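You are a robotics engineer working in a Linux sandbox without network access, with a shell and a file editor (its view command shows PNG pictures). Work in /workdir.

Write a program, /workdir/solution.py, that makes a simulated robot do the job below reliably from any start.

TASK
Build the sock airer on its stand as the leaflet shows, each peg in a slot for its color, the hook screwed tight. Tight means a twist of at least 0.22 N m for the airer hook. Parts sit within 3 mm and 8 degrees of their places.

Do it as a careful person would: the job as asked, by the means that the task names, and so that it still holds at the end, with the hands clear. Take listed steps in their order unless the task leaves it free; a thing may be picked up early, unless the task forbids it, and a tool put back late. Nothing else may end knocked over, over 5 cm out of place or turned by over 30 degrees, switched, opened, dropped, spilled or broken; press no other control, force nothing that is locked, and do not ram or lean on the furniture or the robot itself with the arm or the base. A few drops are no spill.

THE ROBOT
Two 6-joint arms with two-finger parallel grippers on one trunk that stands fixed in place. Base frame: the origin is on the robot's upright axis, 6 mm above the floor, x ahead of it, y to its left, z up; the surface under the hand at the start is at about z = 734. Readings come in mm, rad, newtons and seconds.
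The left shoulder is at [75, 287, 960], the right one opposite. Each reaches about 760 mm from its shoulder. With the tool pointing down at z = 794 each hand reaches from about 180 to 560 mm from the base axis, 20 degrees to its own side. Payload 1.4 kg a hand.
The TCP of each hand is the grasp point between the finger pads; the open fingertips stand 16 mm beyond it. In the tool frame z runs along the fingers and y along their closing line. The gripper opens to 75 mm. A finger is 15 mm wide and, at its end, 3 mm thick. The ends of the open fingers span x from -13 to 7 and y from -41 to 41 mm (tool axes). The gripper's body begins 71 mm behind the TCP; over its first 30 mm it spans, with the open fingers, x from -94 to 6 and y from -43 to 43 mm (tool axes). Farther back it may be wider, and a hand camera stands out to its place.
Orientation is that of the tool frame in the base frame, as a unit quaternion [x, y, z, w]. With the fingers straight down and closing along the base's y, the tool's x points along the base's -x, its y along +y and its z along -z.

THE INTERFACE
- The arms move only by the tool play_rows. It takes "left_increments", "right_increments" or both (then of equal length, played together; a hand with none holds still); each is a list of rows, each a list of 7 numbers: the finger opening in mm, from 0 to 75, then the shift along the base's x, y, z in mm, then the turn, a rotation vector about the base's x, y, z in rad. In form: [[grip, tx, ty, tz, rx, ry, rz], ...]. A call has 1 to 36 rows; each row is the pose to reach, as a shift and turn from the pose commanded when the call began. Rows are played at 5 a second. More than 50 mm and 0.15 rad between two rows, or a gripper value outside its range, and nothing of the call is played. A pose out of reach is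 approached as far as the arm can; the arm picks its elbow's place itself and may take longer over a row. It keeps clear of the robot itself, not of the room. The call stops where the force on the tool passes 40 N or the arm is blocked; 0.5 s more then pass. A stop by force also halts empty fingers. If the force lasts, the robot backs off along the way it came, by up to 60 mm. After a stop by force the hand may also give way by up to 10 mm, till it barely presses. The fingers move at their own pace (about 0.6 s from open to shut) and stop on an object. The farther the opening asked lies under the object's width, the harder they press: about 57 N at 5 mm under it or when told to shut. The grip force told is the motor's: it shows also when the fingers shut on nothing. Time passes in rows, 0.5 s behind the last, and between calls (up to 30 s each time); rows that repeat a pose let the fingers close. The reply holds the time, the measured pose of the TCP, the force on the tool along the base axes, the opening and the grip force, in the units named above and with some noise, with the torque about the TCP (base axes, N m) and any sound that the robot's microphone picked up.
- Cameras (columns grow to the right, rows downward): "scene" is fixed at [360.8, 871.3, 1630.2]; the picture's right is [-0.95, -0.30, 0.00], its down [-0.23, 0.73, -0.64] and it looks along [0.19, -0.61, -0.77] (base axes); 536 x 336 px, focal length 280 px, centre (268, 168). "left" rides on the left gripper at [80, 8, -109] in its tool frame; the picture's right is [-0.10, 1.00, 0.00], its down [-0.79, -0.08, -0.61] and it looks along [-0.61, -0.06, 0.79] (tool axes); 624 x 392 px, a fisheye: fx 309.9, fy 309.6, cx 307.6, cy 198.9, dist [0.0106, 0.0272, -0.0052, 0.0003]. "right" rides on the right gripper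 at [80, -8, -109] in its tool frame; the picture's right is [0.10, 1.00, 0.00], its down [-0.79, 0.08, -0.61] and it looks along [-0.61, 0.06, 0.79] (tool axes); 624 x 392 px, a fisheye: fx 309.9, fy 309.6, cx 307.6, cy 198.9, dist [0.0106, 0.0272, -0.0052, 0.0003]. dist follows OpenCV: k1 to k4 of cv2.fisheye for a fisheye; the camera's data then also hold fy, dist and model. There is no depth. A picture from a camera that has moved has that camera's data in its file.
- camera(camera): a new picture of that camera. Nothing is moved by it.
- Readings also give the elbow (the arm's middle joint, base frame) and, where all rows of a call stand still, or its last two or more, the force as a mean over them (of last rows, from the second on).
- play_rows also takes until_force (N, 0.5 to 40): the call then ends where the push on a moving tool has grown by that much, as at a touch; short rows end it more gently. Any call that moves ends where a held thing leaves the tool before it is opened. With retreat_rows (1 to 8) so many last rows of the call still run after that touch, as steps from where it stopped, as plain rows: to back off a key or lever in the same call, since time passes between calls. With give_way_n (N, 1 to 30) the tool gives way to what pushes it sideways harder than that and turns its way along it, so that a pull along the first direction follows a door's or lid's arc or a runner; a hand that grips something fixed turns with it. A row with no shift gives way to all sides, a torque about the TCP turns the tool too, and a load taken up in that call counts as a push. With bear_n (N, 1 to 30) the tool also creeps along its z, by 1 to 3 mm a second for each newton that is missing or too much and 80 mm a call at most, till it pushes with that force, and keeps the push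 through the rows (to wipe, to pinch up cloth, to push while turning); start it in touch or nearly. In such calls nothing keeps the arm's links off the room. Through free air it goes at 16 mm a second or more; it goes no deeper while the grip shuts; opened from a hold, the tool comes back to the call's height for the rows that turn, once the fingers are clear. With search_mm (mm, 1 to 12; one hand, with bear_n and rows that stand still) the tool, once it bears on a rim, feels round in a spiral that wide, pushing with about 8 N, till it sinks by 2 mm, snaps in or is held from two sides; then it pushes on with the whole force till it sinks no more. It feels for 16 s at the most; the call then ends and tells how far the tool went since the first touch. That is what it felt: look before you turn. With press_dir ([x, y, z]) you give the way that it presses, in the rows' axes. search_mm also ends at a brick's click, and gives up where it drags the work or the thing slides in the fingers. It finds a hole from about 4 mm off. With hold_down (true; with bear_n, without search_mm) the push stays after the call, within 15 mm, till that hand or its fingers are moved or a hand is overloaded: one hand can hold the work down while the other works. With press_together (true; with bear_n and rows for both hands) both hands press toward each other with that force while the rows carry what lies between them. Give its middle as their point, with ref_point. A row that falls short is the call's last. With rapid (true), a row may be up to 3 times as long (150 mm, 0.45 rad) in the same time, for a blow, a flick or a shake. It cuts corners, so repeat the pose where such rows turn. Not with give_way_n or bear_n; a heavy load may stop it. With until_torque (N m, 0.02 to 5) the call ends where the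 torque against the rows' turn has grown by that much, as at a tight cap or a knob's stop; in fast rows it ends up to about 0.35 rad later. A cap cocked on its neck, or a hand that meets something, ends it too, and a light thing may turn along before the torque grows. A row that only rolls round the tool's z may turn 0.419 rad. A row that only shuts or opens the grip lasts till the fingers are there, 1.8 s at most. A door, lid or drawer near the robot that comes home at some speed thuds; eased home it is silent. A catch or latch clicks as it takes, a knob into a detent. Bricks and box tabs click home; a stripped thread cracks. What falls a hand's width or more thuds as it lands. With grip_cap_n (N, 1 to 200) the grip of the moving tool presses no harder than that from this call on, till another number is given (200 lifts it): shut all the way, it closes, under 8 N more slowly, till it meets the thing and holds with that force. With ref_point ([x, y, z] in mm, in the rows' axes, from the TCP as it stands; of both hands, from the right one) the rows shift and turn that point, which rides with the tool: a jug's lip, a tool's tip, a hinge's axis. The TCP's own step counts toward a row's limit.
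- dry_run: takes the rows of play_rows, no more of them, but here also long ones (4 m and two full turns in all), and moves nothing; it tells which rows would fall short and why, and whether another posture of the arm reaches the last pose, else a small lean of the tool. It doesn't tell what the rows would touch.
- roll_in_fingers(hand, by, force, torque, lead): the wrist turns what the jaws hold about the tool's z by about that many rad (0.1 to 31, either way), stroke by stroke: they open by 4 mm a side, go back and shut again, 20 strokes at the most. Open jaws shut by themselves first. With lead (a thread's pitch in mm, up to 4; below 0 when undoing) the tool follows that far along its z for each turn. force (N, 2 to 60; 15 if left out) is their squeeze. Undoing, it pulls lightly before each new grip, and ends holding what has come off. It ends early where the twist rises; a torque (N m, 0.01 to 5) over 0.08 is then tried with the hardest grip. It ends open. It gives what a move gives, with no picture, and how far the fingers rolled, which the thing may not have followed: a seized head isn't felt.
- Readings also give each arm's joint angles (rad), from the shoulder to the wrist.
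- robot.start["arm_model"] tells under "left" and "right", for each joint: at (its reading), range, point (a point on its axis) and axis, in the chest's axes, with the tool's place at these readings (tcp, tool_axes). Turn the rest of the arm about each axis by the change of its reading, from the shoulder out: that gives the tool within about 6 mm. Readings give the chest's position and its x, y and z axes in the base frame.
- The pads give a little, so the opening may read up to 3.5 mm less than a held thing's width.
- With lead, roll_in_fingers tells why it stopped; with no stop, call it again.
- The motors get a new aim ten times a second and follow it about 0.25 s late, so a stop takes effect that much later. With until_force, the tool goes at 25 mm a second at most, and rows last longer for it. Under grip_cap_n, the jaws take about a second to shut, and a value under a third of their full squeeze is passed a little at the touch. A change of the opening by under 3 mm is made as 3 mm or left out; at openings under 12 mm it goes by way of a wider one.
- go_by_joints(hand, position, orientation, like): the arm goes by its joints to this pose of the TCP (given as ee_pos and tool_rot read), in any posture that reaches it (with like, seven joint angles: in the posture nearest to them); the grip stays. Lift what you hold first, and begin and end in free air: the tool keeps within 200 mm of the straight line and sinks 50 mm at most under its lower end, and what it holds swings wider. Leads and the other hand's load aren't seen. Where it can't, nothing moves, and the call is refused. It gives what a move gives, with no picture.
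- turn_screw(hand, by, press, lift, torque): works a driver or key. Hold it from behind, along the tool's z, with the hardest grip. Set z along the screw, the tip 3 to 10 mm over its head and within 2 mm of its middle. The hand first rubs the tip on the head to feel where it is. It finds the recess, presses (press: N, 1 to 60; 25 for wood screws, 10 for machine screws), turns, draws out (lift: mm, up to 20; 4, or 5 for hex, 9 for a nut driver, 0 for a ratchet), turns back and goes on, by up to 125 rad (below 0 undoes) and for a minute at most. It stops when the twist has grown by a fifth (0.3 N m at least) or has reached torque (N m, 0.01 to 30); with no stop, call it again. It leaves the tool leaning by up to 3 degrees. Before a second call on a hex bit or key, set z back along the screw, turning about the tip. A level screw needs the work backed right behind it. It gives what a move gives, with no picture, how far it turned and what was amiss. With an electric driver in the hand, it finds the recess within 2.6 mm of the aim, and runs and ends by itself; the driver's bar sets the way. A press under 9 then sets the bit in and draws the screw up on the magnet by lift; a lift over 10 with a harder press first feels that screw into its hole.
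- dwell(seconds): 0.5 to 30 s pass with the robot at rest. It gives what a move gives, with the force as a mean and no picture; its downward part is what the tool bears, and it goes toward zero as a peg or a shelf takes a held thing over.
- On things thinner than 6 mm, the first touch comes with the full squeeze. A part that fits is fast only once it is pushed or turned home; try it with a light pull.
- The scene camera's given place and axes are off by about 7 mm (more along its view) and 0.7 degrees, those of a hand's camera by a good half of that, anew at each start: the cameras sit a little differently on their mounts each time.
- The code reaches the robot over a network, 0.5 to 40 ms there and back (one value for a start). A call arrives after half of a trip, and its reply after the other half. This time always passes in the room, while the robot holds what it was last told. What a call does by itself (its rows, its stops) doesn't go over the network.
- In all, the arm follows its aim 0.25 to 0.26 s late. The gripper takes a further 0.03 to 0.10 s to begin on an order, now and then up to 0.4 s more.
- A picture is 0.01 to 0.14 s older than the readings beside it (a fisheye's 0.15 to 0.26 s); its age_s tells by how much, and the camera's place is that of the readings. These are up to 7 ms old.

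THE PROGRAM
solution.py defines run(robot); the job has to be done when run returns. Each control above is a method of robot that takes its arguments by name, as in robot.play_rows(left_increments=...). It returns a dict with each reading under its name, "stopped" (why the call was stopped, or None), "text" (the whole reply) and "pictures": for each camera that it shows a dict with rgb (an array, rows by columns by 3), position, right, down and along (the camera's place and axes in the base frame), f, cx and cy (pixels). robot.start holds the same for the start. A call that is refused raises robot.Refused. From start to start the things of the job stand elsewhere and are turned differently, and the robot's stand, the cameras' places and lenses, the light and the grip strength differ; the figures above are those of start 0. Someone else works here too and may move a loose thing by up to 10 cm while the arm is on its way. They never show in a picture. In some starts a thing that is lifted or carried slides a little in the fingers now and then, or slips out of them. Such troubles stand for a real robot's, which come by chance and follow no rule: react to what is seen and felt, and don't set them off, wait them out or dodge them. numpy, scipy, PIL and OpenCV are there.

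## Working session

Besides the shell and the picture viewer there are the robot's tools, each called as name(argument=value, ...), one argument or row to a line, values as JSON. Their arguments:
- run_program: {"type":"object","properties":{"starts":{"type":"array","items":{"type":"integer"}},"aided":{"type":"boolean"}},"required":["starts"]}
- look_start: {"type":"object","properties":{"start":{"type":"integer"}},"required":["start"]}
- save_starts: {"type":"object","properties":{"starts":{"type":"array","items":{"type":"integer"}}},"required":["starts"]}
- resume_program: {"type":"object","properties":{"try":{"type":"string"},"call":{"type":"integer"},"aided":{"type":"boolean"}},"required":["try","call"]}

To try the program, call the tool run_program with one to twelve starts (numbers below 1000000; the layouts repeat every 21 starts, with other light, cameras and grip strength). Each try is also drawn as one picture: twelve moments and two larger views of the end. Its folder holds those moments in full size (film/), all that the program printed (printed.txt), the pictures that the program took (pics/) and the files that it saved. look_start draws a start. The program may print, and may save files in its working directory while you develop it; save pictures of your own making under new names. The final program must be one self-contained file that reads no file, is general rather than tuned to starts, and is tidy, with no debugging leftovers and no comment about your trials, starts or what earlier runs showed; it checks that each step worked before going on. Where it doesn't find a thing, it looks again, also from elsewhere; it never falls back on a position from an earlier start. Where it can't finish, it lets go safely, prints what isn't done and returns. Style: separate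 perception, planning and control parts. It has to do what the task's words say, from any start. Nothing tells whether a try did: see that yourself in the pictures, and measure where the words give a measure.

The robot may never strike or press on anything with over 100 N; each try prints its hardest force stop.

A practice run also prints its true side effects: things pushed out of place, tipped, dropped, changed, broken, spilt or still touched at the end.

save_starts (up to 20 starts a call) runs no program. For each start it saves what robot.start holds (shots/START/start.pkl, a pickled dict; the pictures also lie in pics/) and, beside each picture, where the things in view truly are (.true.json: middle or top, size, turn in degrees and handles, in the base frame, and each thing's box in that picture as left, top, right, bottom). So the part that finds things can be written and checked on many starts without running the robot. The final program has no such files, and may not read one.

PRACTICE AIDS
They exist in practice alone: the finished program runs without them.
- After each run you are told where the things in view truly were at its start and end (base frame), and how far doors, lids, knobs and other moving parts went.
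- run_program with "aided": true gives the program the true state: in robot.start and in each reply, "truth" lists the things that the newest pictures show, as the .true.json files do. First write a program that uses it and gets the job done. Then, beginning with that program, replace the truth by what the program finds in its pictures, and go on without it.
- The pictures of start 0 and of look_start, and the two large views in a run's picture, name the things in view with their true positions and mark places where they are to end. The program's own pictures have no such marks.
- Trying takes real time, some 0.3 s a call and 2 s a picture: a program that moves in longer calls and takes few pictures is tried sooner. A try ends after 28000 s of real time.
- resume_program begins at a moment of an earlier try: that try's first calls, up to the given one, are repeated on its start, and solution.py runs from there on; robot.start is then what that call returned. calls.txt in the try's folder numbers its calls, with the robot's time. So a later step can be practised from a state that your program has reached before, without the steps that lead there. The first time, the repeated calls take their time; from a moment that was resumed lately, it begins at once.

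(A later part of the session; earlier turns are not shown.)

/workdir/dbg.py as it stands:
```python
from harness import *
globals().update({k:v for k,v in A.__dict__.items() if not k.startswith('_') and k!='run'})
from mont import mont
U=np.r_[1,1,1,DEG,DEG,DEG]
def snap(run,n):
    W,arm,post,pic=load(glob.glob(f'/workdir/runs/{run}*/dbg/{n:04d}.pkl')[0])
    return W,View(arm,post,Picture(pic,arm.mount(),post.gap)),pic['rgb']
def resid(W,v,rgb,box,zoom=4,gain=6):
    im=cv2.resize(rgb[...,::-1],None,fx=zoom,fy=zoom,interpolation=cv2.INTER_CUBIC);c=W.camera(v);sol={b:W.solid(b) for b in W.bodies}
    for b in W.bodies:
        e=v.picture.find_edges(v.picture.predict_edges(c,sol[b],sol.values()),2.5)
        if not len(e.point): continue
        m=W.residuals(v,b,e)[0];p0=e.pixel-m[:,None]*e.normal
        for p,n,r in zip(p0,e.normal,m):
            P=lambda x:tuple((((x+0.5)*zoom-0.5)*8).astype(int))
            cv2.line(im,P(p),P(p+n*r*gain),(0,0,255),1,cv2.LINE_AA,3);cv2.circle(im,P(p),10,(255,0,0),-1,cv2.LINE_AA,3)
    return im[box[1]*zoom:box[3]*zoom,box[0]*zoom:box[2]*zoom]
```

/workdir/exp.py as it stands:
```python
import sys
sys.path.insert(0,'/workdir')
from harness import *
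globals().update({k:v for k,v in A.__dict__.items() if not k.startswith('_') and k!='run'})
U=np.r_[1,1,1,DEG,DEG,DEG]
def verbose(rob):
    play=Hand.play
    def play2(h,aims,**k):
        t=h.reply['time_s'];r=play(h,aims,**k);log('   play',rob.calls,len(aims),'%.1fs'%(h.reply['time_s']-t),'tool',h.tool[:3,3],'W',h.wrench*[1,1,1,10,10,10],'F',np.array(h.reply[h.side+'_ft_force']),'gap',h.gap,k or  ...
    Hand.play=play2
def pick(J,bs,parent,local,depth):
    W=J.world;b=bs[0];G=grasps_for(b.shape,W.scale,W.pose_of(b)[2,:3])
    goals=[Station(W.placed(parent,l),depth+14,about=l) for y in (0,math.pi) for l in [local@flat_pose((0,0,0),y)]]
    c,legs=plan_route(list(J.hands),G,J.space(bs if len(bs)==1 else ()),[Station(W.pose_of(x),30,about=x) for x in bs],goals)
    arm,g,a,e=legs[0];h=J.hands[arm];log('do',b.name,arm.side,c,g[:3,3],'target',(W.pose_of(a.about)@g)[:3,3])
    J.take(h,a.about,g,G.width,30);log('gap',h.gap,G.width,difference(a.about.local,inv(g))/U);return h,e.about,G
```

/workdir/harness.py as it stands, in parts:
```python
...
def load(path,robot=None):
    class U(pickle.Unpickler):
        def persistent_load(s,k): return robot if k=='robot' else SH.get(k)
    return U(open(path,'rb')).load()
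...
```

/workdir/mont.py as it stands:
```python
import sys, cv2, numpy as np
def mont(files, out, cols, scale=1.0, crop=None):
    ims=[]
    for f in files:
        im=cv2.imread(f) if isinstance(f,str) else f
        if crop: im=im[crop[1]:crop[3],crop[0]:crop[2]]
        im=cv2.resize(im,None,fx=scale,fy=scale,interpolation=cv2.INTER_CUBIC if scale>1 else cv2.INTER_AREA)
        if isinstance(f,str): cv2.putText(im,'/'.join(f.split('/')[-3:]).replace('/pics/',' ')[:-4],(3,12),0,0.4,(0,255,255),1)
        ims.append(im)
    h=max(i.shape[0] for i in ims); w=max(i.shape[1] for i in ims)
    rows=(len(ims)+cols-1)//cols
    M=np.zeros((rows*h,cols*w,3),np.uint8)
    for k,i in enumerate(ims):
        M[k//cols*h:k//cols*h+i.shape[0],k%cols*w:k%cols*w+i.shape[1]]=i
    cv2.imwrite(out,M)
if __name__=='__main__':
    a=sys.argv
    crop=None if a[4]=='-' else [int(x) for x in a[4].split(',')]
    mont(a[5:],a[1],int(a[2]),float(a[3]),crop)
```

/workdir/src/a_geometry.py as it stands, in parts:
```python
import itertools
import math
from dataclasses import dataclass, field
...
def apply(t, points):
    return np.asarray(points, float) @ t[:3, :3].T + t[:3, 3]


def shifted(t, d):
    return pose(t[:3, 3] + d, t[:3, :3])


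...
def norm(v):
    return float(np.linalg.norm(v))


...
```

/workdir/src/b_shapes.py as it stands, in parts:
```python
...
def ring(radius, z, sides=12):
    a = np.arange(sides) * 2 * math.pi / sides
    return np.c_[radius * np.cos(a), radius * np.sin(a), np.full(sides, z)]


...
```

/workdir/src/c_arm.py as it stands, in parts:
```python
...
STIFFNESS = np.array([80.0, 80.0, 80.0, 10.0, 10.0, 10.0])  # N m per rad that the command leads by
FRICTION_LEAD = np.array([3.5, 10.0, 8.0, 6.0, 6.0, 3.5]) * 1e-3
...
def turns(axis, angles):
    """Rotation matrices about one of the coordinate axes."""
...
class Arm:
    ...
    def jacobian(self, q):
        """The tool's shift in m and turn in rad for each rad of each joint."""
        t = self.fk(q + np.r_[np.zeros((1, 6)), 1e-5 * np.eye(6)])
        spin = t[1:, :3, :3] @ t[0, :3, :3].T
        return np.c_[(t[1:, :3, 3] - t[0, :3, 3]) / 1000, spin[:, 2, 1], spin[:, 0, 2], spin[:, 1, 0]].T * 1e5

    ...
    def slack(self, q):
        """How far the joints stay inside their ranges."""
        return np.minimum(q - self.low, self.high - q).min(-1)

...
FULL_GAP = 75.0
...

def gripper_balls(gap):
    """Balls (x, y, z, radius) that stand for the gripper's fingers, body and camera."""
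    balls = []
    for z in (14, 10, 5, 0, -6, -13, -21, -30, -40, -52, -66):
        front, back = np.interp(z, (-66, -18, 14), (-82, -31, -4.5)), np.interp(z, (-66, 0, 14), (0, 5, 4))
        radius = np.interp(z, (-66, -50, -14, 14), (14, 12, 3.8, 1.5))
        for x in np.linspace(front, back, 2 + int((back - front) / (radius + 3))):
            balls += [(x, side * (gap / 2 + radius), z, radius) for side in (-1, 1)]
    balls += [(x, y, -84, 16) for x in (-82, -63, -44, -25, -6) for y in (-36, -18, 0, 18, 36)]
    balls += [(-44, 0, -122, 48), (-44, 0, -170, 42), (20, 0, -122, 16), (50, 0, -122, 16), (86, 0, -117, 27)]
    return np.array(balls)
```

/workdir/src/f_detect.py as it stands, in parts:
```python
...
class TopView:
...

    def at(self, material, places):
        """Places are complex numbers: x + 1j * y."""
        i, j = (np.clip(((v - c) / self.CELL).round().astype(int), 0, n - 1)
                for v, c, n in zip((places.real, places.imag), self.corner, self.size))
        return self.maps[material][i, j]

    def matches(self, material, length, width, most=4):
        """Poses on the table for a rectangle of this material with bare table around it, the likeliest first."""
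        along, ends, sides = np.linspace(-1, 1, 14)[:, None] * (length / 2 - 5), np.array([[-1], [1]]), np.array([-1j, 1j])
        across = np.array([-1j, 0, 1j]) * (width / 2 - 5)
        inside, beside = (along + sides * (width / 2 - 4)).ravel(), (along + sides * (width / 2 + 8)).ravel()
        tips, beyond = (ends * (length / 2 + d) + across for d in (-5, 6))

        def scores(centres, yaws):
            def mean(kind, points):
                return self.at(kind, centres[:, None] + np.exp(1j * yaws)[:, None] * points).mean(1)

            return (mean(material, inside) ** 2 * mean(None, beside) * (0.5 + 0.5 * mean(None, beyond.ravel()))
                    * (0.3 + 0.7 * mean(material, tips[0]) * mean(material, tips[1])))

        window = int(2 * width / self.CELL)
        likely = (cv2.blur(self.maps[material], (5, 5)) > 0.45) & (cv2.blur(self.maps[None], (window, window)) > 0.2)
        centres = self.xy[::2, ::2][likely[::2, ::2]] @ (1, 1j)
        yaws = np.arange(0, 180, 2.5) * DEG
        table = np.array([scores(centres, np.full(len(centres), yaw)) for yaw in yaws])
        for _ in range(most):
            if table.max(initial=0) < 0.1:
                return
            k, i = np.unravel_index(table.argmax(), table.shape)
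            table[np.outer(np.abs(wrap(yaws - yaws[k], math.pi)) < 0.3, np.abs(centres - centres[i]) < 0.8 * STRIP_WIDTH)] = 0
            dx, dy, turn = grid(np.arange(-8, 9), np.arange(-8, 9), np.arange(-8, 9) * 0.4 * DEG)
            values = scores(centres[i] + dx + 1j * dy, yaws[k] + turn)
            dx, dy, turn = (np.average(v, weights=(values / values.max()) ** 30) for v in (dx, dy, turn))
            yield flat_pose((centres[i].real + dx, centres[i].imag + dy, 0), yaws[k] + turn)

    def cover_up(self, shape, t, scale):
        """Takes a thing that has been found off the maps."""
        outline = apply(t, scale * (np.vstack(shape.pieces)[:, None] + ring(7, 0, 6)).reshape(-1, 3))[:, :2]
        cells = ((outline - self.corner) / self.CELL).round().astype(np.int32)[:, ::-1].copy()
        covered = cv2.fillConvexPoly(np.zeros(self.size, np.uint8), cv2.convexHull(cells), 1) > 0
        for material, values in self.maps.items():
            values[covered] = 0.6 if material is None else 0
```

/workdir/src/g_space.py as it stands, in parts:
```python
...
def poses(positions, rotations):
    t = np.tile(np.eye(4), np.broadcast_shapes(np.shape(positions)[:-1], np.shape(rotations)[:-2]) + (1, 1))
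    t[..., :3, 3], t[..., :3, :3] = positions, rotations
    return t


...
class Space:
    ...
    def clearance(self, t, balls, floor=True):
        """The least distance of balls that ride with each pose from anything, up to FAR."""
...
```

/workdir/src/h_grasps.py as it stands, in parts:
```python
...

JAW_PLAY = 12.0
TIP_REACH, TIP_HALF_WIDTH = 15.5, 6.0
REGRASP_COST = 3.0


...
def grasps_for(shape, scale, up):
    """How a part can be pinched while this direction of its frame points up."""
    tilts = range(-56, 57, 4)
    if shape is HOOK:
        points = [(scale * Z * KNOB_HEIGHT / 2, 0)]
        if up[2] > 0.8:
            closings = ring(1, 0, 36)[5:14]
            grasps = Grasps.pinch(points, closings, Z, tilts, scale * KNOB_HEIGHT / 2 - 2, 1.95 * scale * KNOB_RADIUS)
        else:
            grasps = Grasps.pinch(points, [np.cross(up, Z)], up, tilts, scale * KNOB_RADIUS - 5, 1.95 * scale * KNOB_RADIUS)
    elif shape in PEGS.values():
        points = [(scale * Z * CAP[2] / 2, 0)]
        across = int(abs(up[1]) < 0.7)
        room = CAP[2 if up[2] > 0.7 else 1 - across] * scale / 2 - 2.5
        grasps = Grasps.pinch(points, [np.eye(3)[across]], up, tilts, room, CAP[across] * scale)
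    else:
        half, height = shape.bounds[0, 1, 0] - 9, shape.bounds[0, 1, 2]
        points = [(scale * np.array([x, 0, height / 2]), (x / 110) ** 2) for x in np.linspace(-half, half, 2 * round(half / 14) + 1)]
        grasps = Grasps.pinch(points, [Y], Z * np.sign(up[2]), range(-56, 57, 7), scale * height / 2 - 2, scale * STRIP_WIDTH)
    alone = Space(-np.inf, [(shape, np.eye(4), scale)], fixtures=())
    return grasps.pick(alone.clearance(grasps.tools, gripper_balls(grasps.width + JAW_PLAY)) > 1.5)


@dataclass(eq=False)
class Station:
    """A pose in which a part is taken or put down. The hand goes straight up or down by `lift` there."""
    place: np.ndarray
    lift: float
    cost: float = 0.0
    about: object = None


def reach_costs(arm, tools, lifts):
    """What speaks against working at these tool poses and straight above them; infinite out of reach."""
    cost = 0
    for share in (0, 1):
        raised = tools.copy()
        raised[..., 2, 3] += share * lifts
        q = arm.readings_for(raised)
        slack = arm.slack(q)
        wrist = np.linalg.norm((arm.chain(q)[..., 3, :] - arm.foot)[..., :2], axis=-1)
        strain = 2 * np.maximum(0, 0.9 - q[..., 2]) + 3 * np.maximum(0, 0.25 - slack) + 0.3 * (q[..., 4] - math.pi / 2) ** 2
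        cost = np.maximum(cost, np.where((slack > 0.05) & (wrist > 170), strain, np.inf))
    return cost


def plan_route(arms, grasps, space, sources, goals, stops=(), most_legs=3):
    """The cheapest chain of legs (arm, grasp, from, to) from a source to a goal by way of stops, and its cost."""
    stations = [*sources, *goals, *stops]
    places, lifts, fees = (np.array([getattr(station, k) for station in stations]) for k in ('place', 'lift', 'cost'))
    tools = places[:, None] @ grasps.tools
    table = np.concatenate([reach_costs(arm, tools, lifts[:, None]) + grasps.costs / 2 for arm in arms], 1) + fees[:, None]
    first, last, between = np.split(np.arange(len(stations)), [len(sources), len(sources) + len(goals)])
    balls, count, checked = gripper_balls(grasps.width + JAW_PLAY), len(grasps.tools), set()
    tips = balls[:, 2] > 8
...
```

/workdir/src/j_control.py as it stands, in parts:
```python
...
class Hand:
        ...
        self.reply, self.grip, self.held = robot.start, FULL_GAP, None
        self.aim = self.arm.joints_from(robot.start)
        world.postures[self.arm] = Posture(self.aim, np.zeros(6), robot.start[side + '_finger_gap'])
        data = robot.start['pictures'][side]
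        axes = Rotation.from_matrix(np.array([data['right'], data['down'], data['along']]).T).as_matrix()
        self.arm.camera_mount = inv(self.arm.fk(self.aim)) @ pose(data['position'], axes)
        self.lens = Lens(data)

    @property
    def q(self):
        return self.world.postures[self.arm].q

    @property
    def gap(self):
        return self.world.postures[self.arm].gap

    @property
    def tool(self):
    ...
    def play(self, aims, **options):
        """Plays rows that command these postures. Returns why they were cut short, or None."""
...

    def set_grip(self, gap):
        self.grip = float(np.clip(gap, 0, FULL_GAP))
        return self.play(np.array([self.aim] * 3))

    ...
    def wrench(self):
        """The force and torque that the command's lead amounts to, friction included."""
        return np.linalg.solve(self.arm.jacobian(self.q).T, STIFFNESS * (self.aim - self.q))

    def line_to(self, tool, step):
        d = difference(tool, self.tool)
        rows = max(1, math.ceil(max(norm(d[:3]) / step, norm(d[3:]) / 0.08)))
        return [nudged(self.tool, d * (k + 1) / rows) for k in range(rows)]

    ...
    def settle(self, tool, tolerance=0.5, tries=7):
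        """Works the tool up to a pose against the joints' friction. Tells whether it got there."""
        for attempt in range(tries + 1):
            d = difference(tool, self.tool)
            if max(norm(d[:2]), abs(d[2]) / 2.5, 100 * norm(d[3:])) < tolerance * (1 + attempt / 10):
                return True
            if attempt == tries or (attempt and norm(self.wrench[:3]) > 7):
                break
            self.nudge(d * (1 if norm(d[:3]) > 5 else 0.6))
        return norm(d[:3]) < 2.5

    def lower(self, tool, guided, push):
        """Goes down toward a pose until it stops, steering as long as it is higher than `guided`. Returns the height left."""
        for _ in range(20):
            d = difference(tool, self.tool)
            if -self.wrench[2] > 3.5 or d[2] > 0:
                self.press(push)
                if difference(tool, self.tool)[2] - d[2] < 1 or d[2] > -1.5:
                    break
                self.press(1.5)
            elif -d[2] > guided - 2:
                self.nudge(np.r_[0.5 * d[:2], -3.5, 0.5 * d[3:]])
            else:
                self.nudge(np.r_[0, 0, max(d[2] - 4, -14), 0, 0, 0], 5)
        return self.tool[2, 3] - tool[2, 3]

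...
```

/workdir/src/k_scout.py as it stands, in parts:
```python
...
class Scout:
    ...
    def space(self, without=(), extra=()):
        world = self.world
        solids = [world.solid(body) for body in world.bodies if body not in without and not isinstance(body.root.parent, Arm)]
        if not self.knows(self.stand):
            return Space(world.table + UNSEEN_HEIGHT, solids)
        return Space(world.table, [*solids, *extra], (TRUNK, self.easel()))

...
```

```bash
cd /workdir && grep -v "truth" runs/018_start1/log.txt | cut -c1-170 | sed 's/gap [0-9.]*//' | head -100
```

```text
clear 4.199301351067053 0.715224747840399
   play 46 21 4.8s tool [ 579.  -130.3  792.6] W [ 6.7 -0.1 -2.9  2.1 10.6  4.7] F [1.4 0.3 0.3]   
  look 47 r rack:25/1.00/11/1.00 d1.9 cover:104/1.00/21/1.00 d1.9
   play 48 4 1.5s tool [ 580.7 -134.7  761.2] W [ 4.6  0.3 -1.5  0.5  8.3  2.7] F [0.5 0.8 0.7]   
  look 49 r rack:9/0.78/9/0.78 d2.4 cover:91/0.96/16/0.94 d2.5
   play 50 1 0.9s tool [ 578.8 -135.8  759.5] W [ 5.6  0.7 -1.7 -0.  10.   3. ] F [-1.4  0.5  0.1]   
   play 51 1 0.8s tool [ 579.1 -136.6  759.5] W [ 6.9  0.8 -1.9 -0.  12.3  3.7] F [-2.1 -0.3  0.1]   
   play 52 1 0.7s tool [ 580.1 -137.7  755.6] W [ 4.7  0.3 -1.7  0.8  7.5  2.6] F [-1.4 -0.5  0.7]   
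   play 53 3 1.1s tool [ 579.5 -138.   755.1] W [ 2.8  0.1 -4.3  0.   5.5  2.2] F [2.  1.1 2.4]   
left -1.6560818366417607
  look 54 r rack:8/0.75/8/0.75 d2.2 cover:85/0.95/10/1.00 d2.8
   play 55 8 2.4s tool [ 586.  -188.3  754.3] W [ 5.4 -1.5 -5.1  1.8 10.2  5.2] F [-1.   0.6  4.1]   
moved [  5.4 -52.7  -1.6]
   play 56 3 1.1s tool [ 587.3 -188.2  755.5] W [-1.6 -0.7  0.2  0.4 -3.1 -0.9] F [-1.6 -0.4  0.4]   
   play 57 4 1.3s tool [ 587.2 -187.2  786.4] W [ 2.8 -0.2  1.7 -1.3  8.5  2.5] F [0.8 0.5 0.5]   
  look 58 r rack:17/0.47/0/0.00 d0.7 cover:101/1.00/21/1.00 d1.8
clear 8.7459652445649 0.7197513951731229
   play 59 18 4.4s tool [588.3 -30.9 792.2] W [ 3.6  1.7 -1.  -3.9  7.2  0.2] F [-2.  -0.7  0.7]   
  look 60 r stand:55/0.87/39/0.82 d1.1 cover:124/1.00/21/1.00 d2.5 spine:74/0.81/31/0.71 d1.0 cross:14/0.86/10/0.80 d1.0 cross:23/0.65/5/0.60 d1.0 cross:20/0.60/10/0.70 d
   play 61 4 1.6s tool [587.3 -30.4 760.3] W [  9.2   4.6  -1.3 -10.3  20.2   0.3] F [ 1.2  0.7 -0.6]   
  look 62 r stand:41/0.80/30/0.73 d2.5 cover:120/1.00/21/1.00 d2.7 spine:48/0.94/21/0.95 d2.7 cross:13/0.92/8/1.00 d2.4
   play 63 1 1.0s tool [588.8 -30.4 760.1] W [ 0.1  0.3 -1.  -0.5 -0.9  0.1] F [-0.6 -0.7 -0.7]   
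   play 64 1 0.7s tool [588.7 -30.3 759.8] W [ -6.4  -2.5  -0.8   6.  -16.   -0.2] F [-0.5 -0.1  0.7]   
   play 65 1 0.7s tool [589.3 -29.2 761.1] W [ -9.9  -4.4  -0.8  10.5 -24.1  -0. ] F [ 4.7  2.  -0.6]   
   play 66 1 0.8s tool [589.5 -28.4 760.6] W [ -8.1  -3.   -1.4   7.9 -20.2  -0.9] F [ 2.   1.7 -1.4]   
   play 67 1 0.8s tool [590.8 -28.6 760. ] W [ 0.2  0.2 -1.9  0.1 -0.3 -0.3] F [2.2 0.5 1.1]   
   play 68 1 0.7s tool [589.6 -28.4 758.8] W [ 2.   1.2 -2.5 -2.1  3.4 -0.4] F [-1.2  0.9  0.7]   
   play 69 1 0.7s tool [591.  -27.7 759.8] W [ 13.1   6.3  -3.5 -13.7  29.   -0.2] F [0.2 1.3 2.6]   
   play 70 1 0.8s tool [589.8 -27.9 758.2] W [ 6.5  3.1 -3.9 -5.9 13.6 -0.2] F [0.3 0.  3.9]   
   play 71 1 0.8s tool [590.2 -28.  758.5] W [ 1.8  0.7 -4.  -1.8  4.1  0.1] F [-5.4 -1.4  4.2]   
left 1.6287619138410037
  look 72 r stand:40/0.97/29/0.97 d1.3 cover:114/0.91/19/0.68 d1.4 spine:50/0.98/21/1.00 d2.1 cross:11/0.91/8/0.88 d1.7
   play 73 8 2.4s tool [620.7  -4.  759.9] W [ 578.5  283.7    2.2 -652.7 1331.8    4.3] F [-1.4 -1.4 17.7]   
moved [30.  23.9  2.6]
   play 74 11 3.0s tool [623.4   1.4 766.6] W [ 225.6  111.8    7.9 -257.   518.9    1.5] F [ 3.5  2.5 -1.2]   
   play 75 4 1.4s tool [603.8 -10.7 759.7] W [ 246.5  122.8   10.9 -291.   586.2    0.3] F [ 3.4  1.9 -1. ]   
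  look 76 r stand:38/0.03/22/0.05 d3.2 cover:112/0.17/13/0.31 d2.1 spine:56/0.30/21/0.38 d5.6 cross:32/0.06/14/0.14 d4.4 cross:15/0.80/11/0.73 d8.0
clear 27.84850003002623 0.7473487803811203
   play 77 34 7.7s tool [ 182.2 -555.9 1031.8] W [-2.7  2.2 -2.3 -5.4 -5.4  0.2] F [-0.7  2.  -1.6]   
   play 79 37 58.9s tool [357.4  -6.  804.5] W [-0.3  3.5  0.3 -6.1 -1.  -2.6] F [-0.8 -0.1  0.8]   
  look 80 l rack:47/0.98/42/0.98 d7.7 peg:16/0.44/14/0.50 d7.1 peg:7/0.43/4/0.75 d6.7 peg:8/0.38/7/0.43 d7.0 stand:73/0.97/42/0.95 d6.8 cover:95/0.76/10/0.50 d11.5 hook:2
   play 81 3 1.8s tool [356.6  -2.2 776.3] W [ 0.2  0.5 -0.6 -1.4 -0.5 -0.7] F [ 0.2 -0.6  1.6]   
  look 82 l rack:36/0.81/35/0.80 d3.8 peg:14/0.43/9/0.67 d2.7 stand:74/0.99/40/0.97 d2.3 cover:65/0.95/5/0.60 d2.8 hook:35/0.89/23/0.91 d2.4
   play 83 1 1.1s tool [356.2  -2.  776.5] W [ 0.9 -0.3  0.1  1.2  1.9 -0.7] F [-0.4 -0.5  1.4]   
   play 84 1 0.7s tool [356.8  -1.9 777. ] W [ 1.9 -1.5 -0.5  2.7  3.3 -0.7] F [-1.2  0.6  0.1]   
   play 85 1 0.8s tool [359.4  -4.  778.8] W [ 1.1 -0.3 -0.4  0.3  1.7 -0.9] F [-0.4  1.1  1.4]   
   play 86 1 0.7s tool [359.4  -3.9 778.8] W [ 0.8  0.1 -0.6 -0.7  0.9 -0.9] F [-1.   0.9  0.3]   
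   play 87 1 0.7s tool [359.4  -3.9 778.8] W [ 0.5  0.5 -0.7 -1.7  0.2 -0.9] F [0.2 0.2 0. ]   
   play 88 1 0.7s tool [359.4  -3.4 778.4] W [ 0.3  1.1 -0.5 -2.6  0.1 -1.2] F [ 0.  -0.2  0. ]   
   play 89 1 0.8s tool [360.4  -4.8 777.7] W [ 0.5  0.3 -1.8 -2.2 -0.3 -0.9] F [-0.6  0.   2.1]   
   play 90 1 0.7s tool [361.3  -5.7 777.7] W [ 1.1 -0.1 -3.5 -3.1 -0.6 -1.2] F [-0.5  0.7  1.5]   
   play 91 1 0.7s tool [362.2  -9.  777.9] W [ 0.  -0.3 -3.2 -1.3 -1.1  0.7] F [-1.3  0.1  0.9]   
   play 92 1 0.8s tool [362.3  -8.7 777.7] W [ 0.1 -0.2 -4.1 -1.6 -1.6  0.4] F [-0.7  0.2  1.4]   
   play 93 1 0.7s tool [362.7  -9.9 778.4] W [-1.   2.1 -3.4 -4.9 -3.1 -0.4] F [ 1.6 -1.5  1.7]   
left 3.423136080867721
  look 94 l rack:38/0.84/37/0.84 d0.5 peg:14/0.43/9/0.67 d0.2 peg:7/0.29/3/0.67 d0.2 stand:70/0.89/38/0.79 d1.2 cover:65/0.97/5/0.60 d0.5 hook:36/0.25/24/0.29 d0.5
   play 95 9 2.8s tool [308.   52.5 763.5] W [-0.5  4.2  0.5 -8.6 -2.5 -2.8] F [ 0.9 -0.7 -0.8]   
moved [-54.9  62.4 -14.2]
   play 96 1 0.8s tool [308.1  52.3 763.4] W [-0.2  0.2  0.3 -0.2 -0.4 -0.1] F [-0.1  0.1  0.9]   
   play 97 4 1.3s tool [309.3  49.6 796.2] W [ 0.2  1.4  1.8 -0.8  1.5 -0.9] F [ 0.3 -0.2 -0.7]   
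  look 98 l rack:64/0.88/35/0.89 d3.6 peg:20/0.50/15/0.47 d3.2 peg:7/0.43/4/0.75 d3.1 stand:116/0.92/80/0.90 d3.2 cover:78/0.74/19/0.16 d4.2 hook:32/0.00/23/0.00 d2.2
clear 3.9687954710849453 0.384253084534107
   play 99 6 2.3s tool [325.1  91.9 781.9] W [ 1.9 -0.4 -2.  -0.7  1.4 -0.7] F [-0.8 -0.7  0.7]   
  look 100 l rack:75/0.64/52/0.73 d3.1 peg:14/0.36/9/0.56 d2.6 peg:37/0.51/30/0.60 d2.7 stand:106/0.95/62/0.92 d3.2 cover:42/0.79/15/0.40 d3.2 cross:122/0.93/67/0.90 d3.2
   play 101 4 1.7s tool [323.8  95.1 753.9] W [ 2.2  0.2 -5.7 -6.5 -3.4 -1.5] F [-2.   0.2  2.2]   
  look 102 l rack:68/0.65/42/0.81 d0.7 peg:14/0.43/9/0.67 d0.5 peg:40/0.50/33/0.58 d0.6 peg:8/0.50/3/1.00 d0.6 stand:73/0.95/45/0.91 d0.9 cover:23/0.74/14/0.57 d1.3 cross
   play 103 1 1.2s tool [325.6  93.8 753.8] W [ 3.2  0.4 -3.  -3.2  2.1 -2.8] F [-2.5  0.5  2.9]   
   play 104 1 0.7s tool [328.5  92.7 754.9] W [ 2.   1.2 -2.6 -4.7  0.  -3. ] F [-1.1  1.   0.1]   
   play 105 1 0.8s tool [329.4  92.7 755.2] W [ 0.9  1.  -2.2 -4.  -0.9 -1.6] F [0.2 0.5 0.2]   
   play 106 1 0.7s tool [327.6  94.  754.2] W [ 1.  -0.2 -2.1 -1.7  0.  -0.6] F [-0.5 -0.3  0.9]   
   play 107 1 0.7s tool [325.8  95.2 749.2] W [ 0.8 -0.7 -2.  -1.2 -0.7 -0. ] F [ 0.1  0.8 -0.1]   
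   play 108 2 1.0s tool [325.5  95.4 749. ] W [-0.4 -0.7 -1.9  1.4 -0.5  1.2] F [0.8 0.  2.8]   
left -2.0345907744103897
  look 109 l rack:66/0.67/40/0.88 d1.7 peg:14/0.36/9/0.56 d1.3 peg:8/0.50/3/1.00 d1.5 stand:69/0.93/41/0.90 d1.1 cover:17/0.76/9/0.67 d1.1 cross:47/0.94/47/0.94 d1.1 hook
   play 110 6 2.2s tool [294.3 124.5 748.1] W [ 0.5  3.5  2.4 -1.6  4.5 -3.6] F [ 1.  -1.2  0.3]   
moved [-31.8  30.2  -0.5]
   play 111 1 0.7s tool [295.6 123.7 748.9] W [ 0.3  0.9  0.4 -0.5  1.1 -0.9] F [0.  0.5 0.2]   
   play 112 4 1.4s tool [297.9 121.5 782.2] W [ 1.  -0.2  1.3  2.1  3.6 -0.5] F [ 1.4  0.2 -1.3]   
  look 113 l rack:87/0.72/53/0.77 d1.7 stand:82/0.94/51/0.90 d1.4 cover:34/0.88/16/0.75 d2.0 spine:32/0.88/11/0.91 d1.0 cross:138/0.78/64/0.95 d1.1 hook:44/0.00/28/0.00 d
```

```bash
cd /workdir && cat > t17.py <<'E'
from dbg import *
np.set_printoptions(precision=2)
for n in (49,62,72,76,94):
    W,v,rgb=snap('018',n);a=v.arm;print(n,v.posture.q,a.slack(v.posture.q),np.linalg.svd(a.jacobian(v.posture.q))[1],a.ik(a.fk(v.posture.q)))
print(a.low,a.high,a.links,np.angle(a.links[1]/a.links[0]),a.shoulder,a.to_wrist)
E
python3 t17.py; python3 mont.py v/m.png 3 0.42 - runs/018_start1/dbg/00{82,94,98}.jpg runs/018_start1/dbg/01{02,09,13}.jpg
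```

```text
49 [0.18 0.92 1.59 0.09 1.52 1.35] 0.7124939379496842 [1.87 1.49 1.01 0.31 0.27 0.13] [0.18 0.92 1.59 0.09 1.52 1.35]
62 [0.44 1.14 1.03 0.41 1.57 0.03] 0.7048731965918171 [1.88 1.49 1.01 0.35 0.32 0.08] [0.44 1.14 1.03 0.41 1.57 0.03]
72 [0.44 1.15 1.04 0.39 1.57 0.03] 0.7101966112408049 [1.88 1.49 1.01 0.35 0.32 0.08] [0.44 1.15 1.04 0.39 1.57 0.03]
76 [0.46 1.45 0.37 0.84 1.58 0.04] 0.04366496267146358 [1.87 1.49 1.01 0.38 0.35 0.01] [0.46 1.45 0.37 0.84 1.58 0.04]
94 [ 0.81  0.53  2.29 -0.52  1.52  0.04] 0.7677787889677439 [1.86 1.47 1.01 0.23 0.19 0.17] [ 0.81  0.53  2.29 -0.52  1.52  0.04]
[-2.58 -1.54  0.33 -1.54  0.03 -2.06] [3.02 2.06 3.05 1.54 3.11 2.06] [  0.01+264.01j -60.06+244.93j   0.03 +74.05j] 0.24052741539337977 (20.014080447273166+960j) [ -44.01    0.07 -166.35]
```

View /workdir/v/m.png

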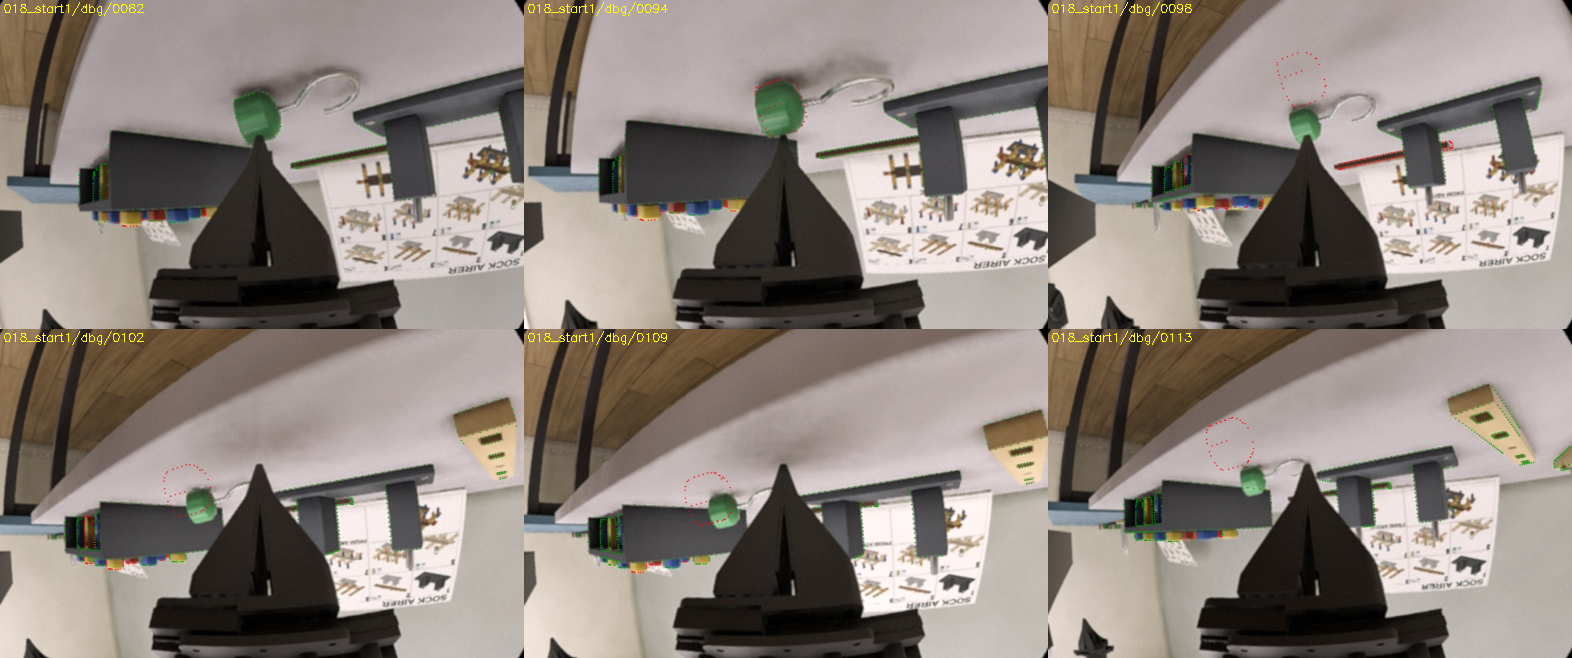

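```bash
cd /workdir && python3 - <<'E'
s=open('src/j_control.py').read()
a=s.index('    @property\n    def wrench');b=s.index('    def line_to')
s=s[:a]+'''    def exerted(self, components):
        """The force or twist that best explains by how much the command leads, friction included."""
        leads = self.arm.jacobian(self.q)[components] / STIFFNESS / FRICTION_LEAD
        return np.linalg.lstsq(leads.T, (self.aim - self.q) / FRICTION_LEAD, rcond=None)[0]

    @property
    def push(self):
        return -self.exerted([0, 1, 2])[2]

    @property
    def twist(self):
        return self.exerted([0, 1, 2, 5])[3]

'''+s[b:]
s=s.replace("(attempt and norm(self.wrench[:3]) > 7)","(attempt and norm(self.exerted([0, 1, 2])) > 6)")
s=s.replace("-self.wrench[2] > 3.5","self.push > 3.0")
s=s.replace("def set_grip(self, gap):\n        self.grip = float(np.clip(gap, 0, FULL_GAP))\n        return self.play(np.array([self.aim] * 3))","def set_grip(self, gap, **options):\n        self.grip = float(np.clip(gap, 0, FULL_GAP))\n        return self.play(np.array([self.aim] * 3), **options)")
open('src/j_control.py','w').write(s)
s=open('exp.py').read()
s=s.replace("'W',h.wrench*[1,1,1,10,10,10],","'f',h.exerted([0,1,2]),'tw %.2f/%.2f'%(h.twist,-h.reply[h.side+'_ft_torque'][2]),")
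s=s[:s.index('def pick')]
open('exp.py','w').write(s)

s=open('src/h_grasps.py').read()
a=s.index('@dataclass(eq=False)\nclass Station');b=s.index('def reach_costs')
s=s[:a]+'''@dataclass(eq=False)
class Station:
    """Where a part is taken or put down: its pose on a parent (None: the table), and how deep pins or a slot guide it."""
    parent: object
    local: np.ndarray
    place: np.ndarray
    depth: float = 0.0
    cost: float = 0.0
    play: float = JAW_PLAY
    body: Body = None

    @property
    def lift(self):
        return self.depth + HOVER


@dataclass
class Leg:
    arm: Arm
    grasp: np.ndarray
    width: float
    source: Station
    goal: Station


'''+s[b:]
s=s.replace("JAW_PLAY = 12.0\n","JAW_PLAY, HOVER = 12.0, 22.0\n")
a=s.index('def plan_route')
s=s[:a]+'''def plan_route(arms, grasps, space, sources, goals, stops=(), later_space=None):
    """The cheapest chain of legs from a source to a goal by way of stops, and its cost.

    With a later space, the part has to go to a stop first, and all but its first pick-up has to fit into that space.
    """
    stations = [*sources, *goals, *stops]
    places, lifts, fees = (np.array([getattr(station, k) for station in stations]) for k in ('place', 'lift', 'cost'))
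    tools = places[:, None] @ grasps.tools
    table = np.concatenate([reach_costs(arm, tools, lifts[:, None]) + grasps.costs / 2 for arm in arms], 1) + fees[:, None]
    first, last, between = np.split(np.arange(len(stations)), [len(sources), len(sources) + len(goals)])
    count, checked = len(grasps.tools), set()

    def check(station, grasp):
        checked.add((station, grasp))
        balls, around = gripper_balls(grasps.width + stations[station].play), space if station in first else later_space or space
        tool, tips = tools[station, grasp], balls[:, 2] > 8
        room = around.clearance(np.array([shifted(tool, Z * lifts[station] * share) for share in (0, 0.5, 1)]), balls[~tips]).min()
        free = min(room, around.clearance(tool, balls[tips]) + 1) > 2
        table[station, grasp::count] += 0.12 * max(0, 10 - room) if free else np.inf

    while True:
        rows, arrived, trail, best = first, np.zeros(len(first)), [], (np.inf, None)
        for _ in range(MOST_LEGS):
            options = arrived[:, None] + table[rows]
            holding = options.min(0)
            origin = rows[options.argmin(0)]
            ends = holding + table[last]
            if ends.min() < best[0] and (trail or not later_space):
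                goal, way = np.unravel_index(ends.argmin(), ends.shape)
                legs = [(origin[way], way, last[goal])]
                for earlier_origin, ways in trail[::-1]:
                    stop = legs[0][0]
                    legs.insert(0, (earlier_origin[ways[stop - between[0]]], ways[stop - between[0]], stop))
                best = ends.min(), legs
            if not len(between) or best[0] < holding.min() + REGRASP_COST:
                break
            options = holding + table[between]
            trail.append((origin, options.argmin(1)))
            rows, arrived = between, options.min(1) + REGRASP_COST
        if best[1] is None:
            return np.inf, None
        open_points = {(station, way % count) for a, way, b in best[1] for station in (a, b)} - checked
        if not open_points:
            return best[0], [Leg(arms[way // count], grasps.tools[way % count], grasps.width, stations[a], stations[b])
                             for a, way, b in best[1]]
        for station, grasp in open_points:
            check(station, grasp)


def free_places(top, room, balls, attitudes, near, count):
    """Poses for a part on the table, picked from all over the cells that have room; with each, the room it leaves."""
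    rng = np.random.default_rng(0)
    cells = np.argwhere(room > 30)
    if not len(cells):
        return []
    centres = top.xy[tuple(cells[rng.integers(len(cells), size=60 * count)].T)]
    places = (poses(np.c_[centres, np.zeros(len(centres))], turns(2, rng.uniform(0, 2 * math.pi, len(centres))))
              @ np.array(attitudes)[rng.integers(len(attitudes), size=len(centres))])
    points = np.einsum('nij,kj->nki', places[:, :2, :3], balls[:, :3]) + places[:, None, :2, 3]
    left = room[top.cells(points @ (1, 1j))].min(1)
    order = np.argsort(np.linalg.norm(centres - near[:2], axis=1) * rng.uniform(0.1, 1, len(centres)) + 1e6 * (left < 18))
    return [(places[k], left[k]) for k in order[:count] if left[k] >= 18]
'''
s=s.replace("REGRASP_COST = 3.0\n","REGRASP_COST, MOST_LEGS = 3.0, 3\n")
s=s.replace("closings = ring(1, 0, 36)[5:14]","closings = ring(1, 0, 36)[6:13]")
open('src/h_grasps.py','w').write(s)

s=open('src/c_arm.py').read()
s=s.replace("def gripper_balls(gap):","@functools.lru_cache(64)\ndef gripper_balls(gap):")
open('src/c_arm.py','w').write(s)
s=open('src/a_geometry.py').read()
s=s.replace("import itertools\n","import functools\nimport itertools\n")
open('src/a_geometry.py','w').write(s)

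s=open('src/f_detect.py').read()
a=s.index('    def at(self, material');b=s.index('    def matches')
s=s[:a]+'''    def cells(self, places):
        """Places are complex numbers: x + 1j * y."""
        return tuple(np.clip(((v - c) / self.CELL).round().astype(int), 0, n - 1)
                     for v, c, n in zip((places.real, places.imag), self.corner, self.size))

    def region(self, points):
        """The cells within the hull of these points."""
        outline = cv2.convexHull(np.stack(self.cells(points[:, :2] @ (1, 1j))[::-1], 1).astype(np.int32))
        return cv2.fillConvexPoly(np.zeros(self.size, np.uint8), outline, 1) > 0

    def footprint(self, shape, t, scale, margin=0.0):
        return self.region(apply(t, scale * (np.vstack(shape.pieces)[:, None] + ring(margin, 0, 6)).reshape(-1, 3)))

'''+s[b:]
s=s.replace("return self.at(kind, centres[:, None] + np.exp(1j * yaws)[:, None] * points).mean(1)","return self.maps[kind][self.cells(centres[:, None] + np.exp(1j * yaws)[:, None] * points)].mean(1)")
a=s.index('        outline = apply(t, scale * (np.vstack(shape.pieces)[:, None] + ring(7')
s=s[:a]+'''        covered = self.footprint(shape, t, scale, 7)
        for material, values in self.maps.items():
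            values[covered] = 0.6 if material is None else 0
'''
open('src/f_detect.py','w').write(s)
E
cat > t19.py <<'E'
from dbg import *
J,_=load('runs/014_start1/ck_survey.pkl',None);W=J.world;T=J.bare_table
m=T.maps[None];im=cv2.cvtColor((np.clip(m,0,1)*255).astype(np.uint8),cv2.COLOR_GRAY2BGR);im[T.weight==0]=(200,100,0)
cv2.imwrite('v/m.png',im[::-1,::-1])
E
python3 t19.py
```

```text
(no output)
```

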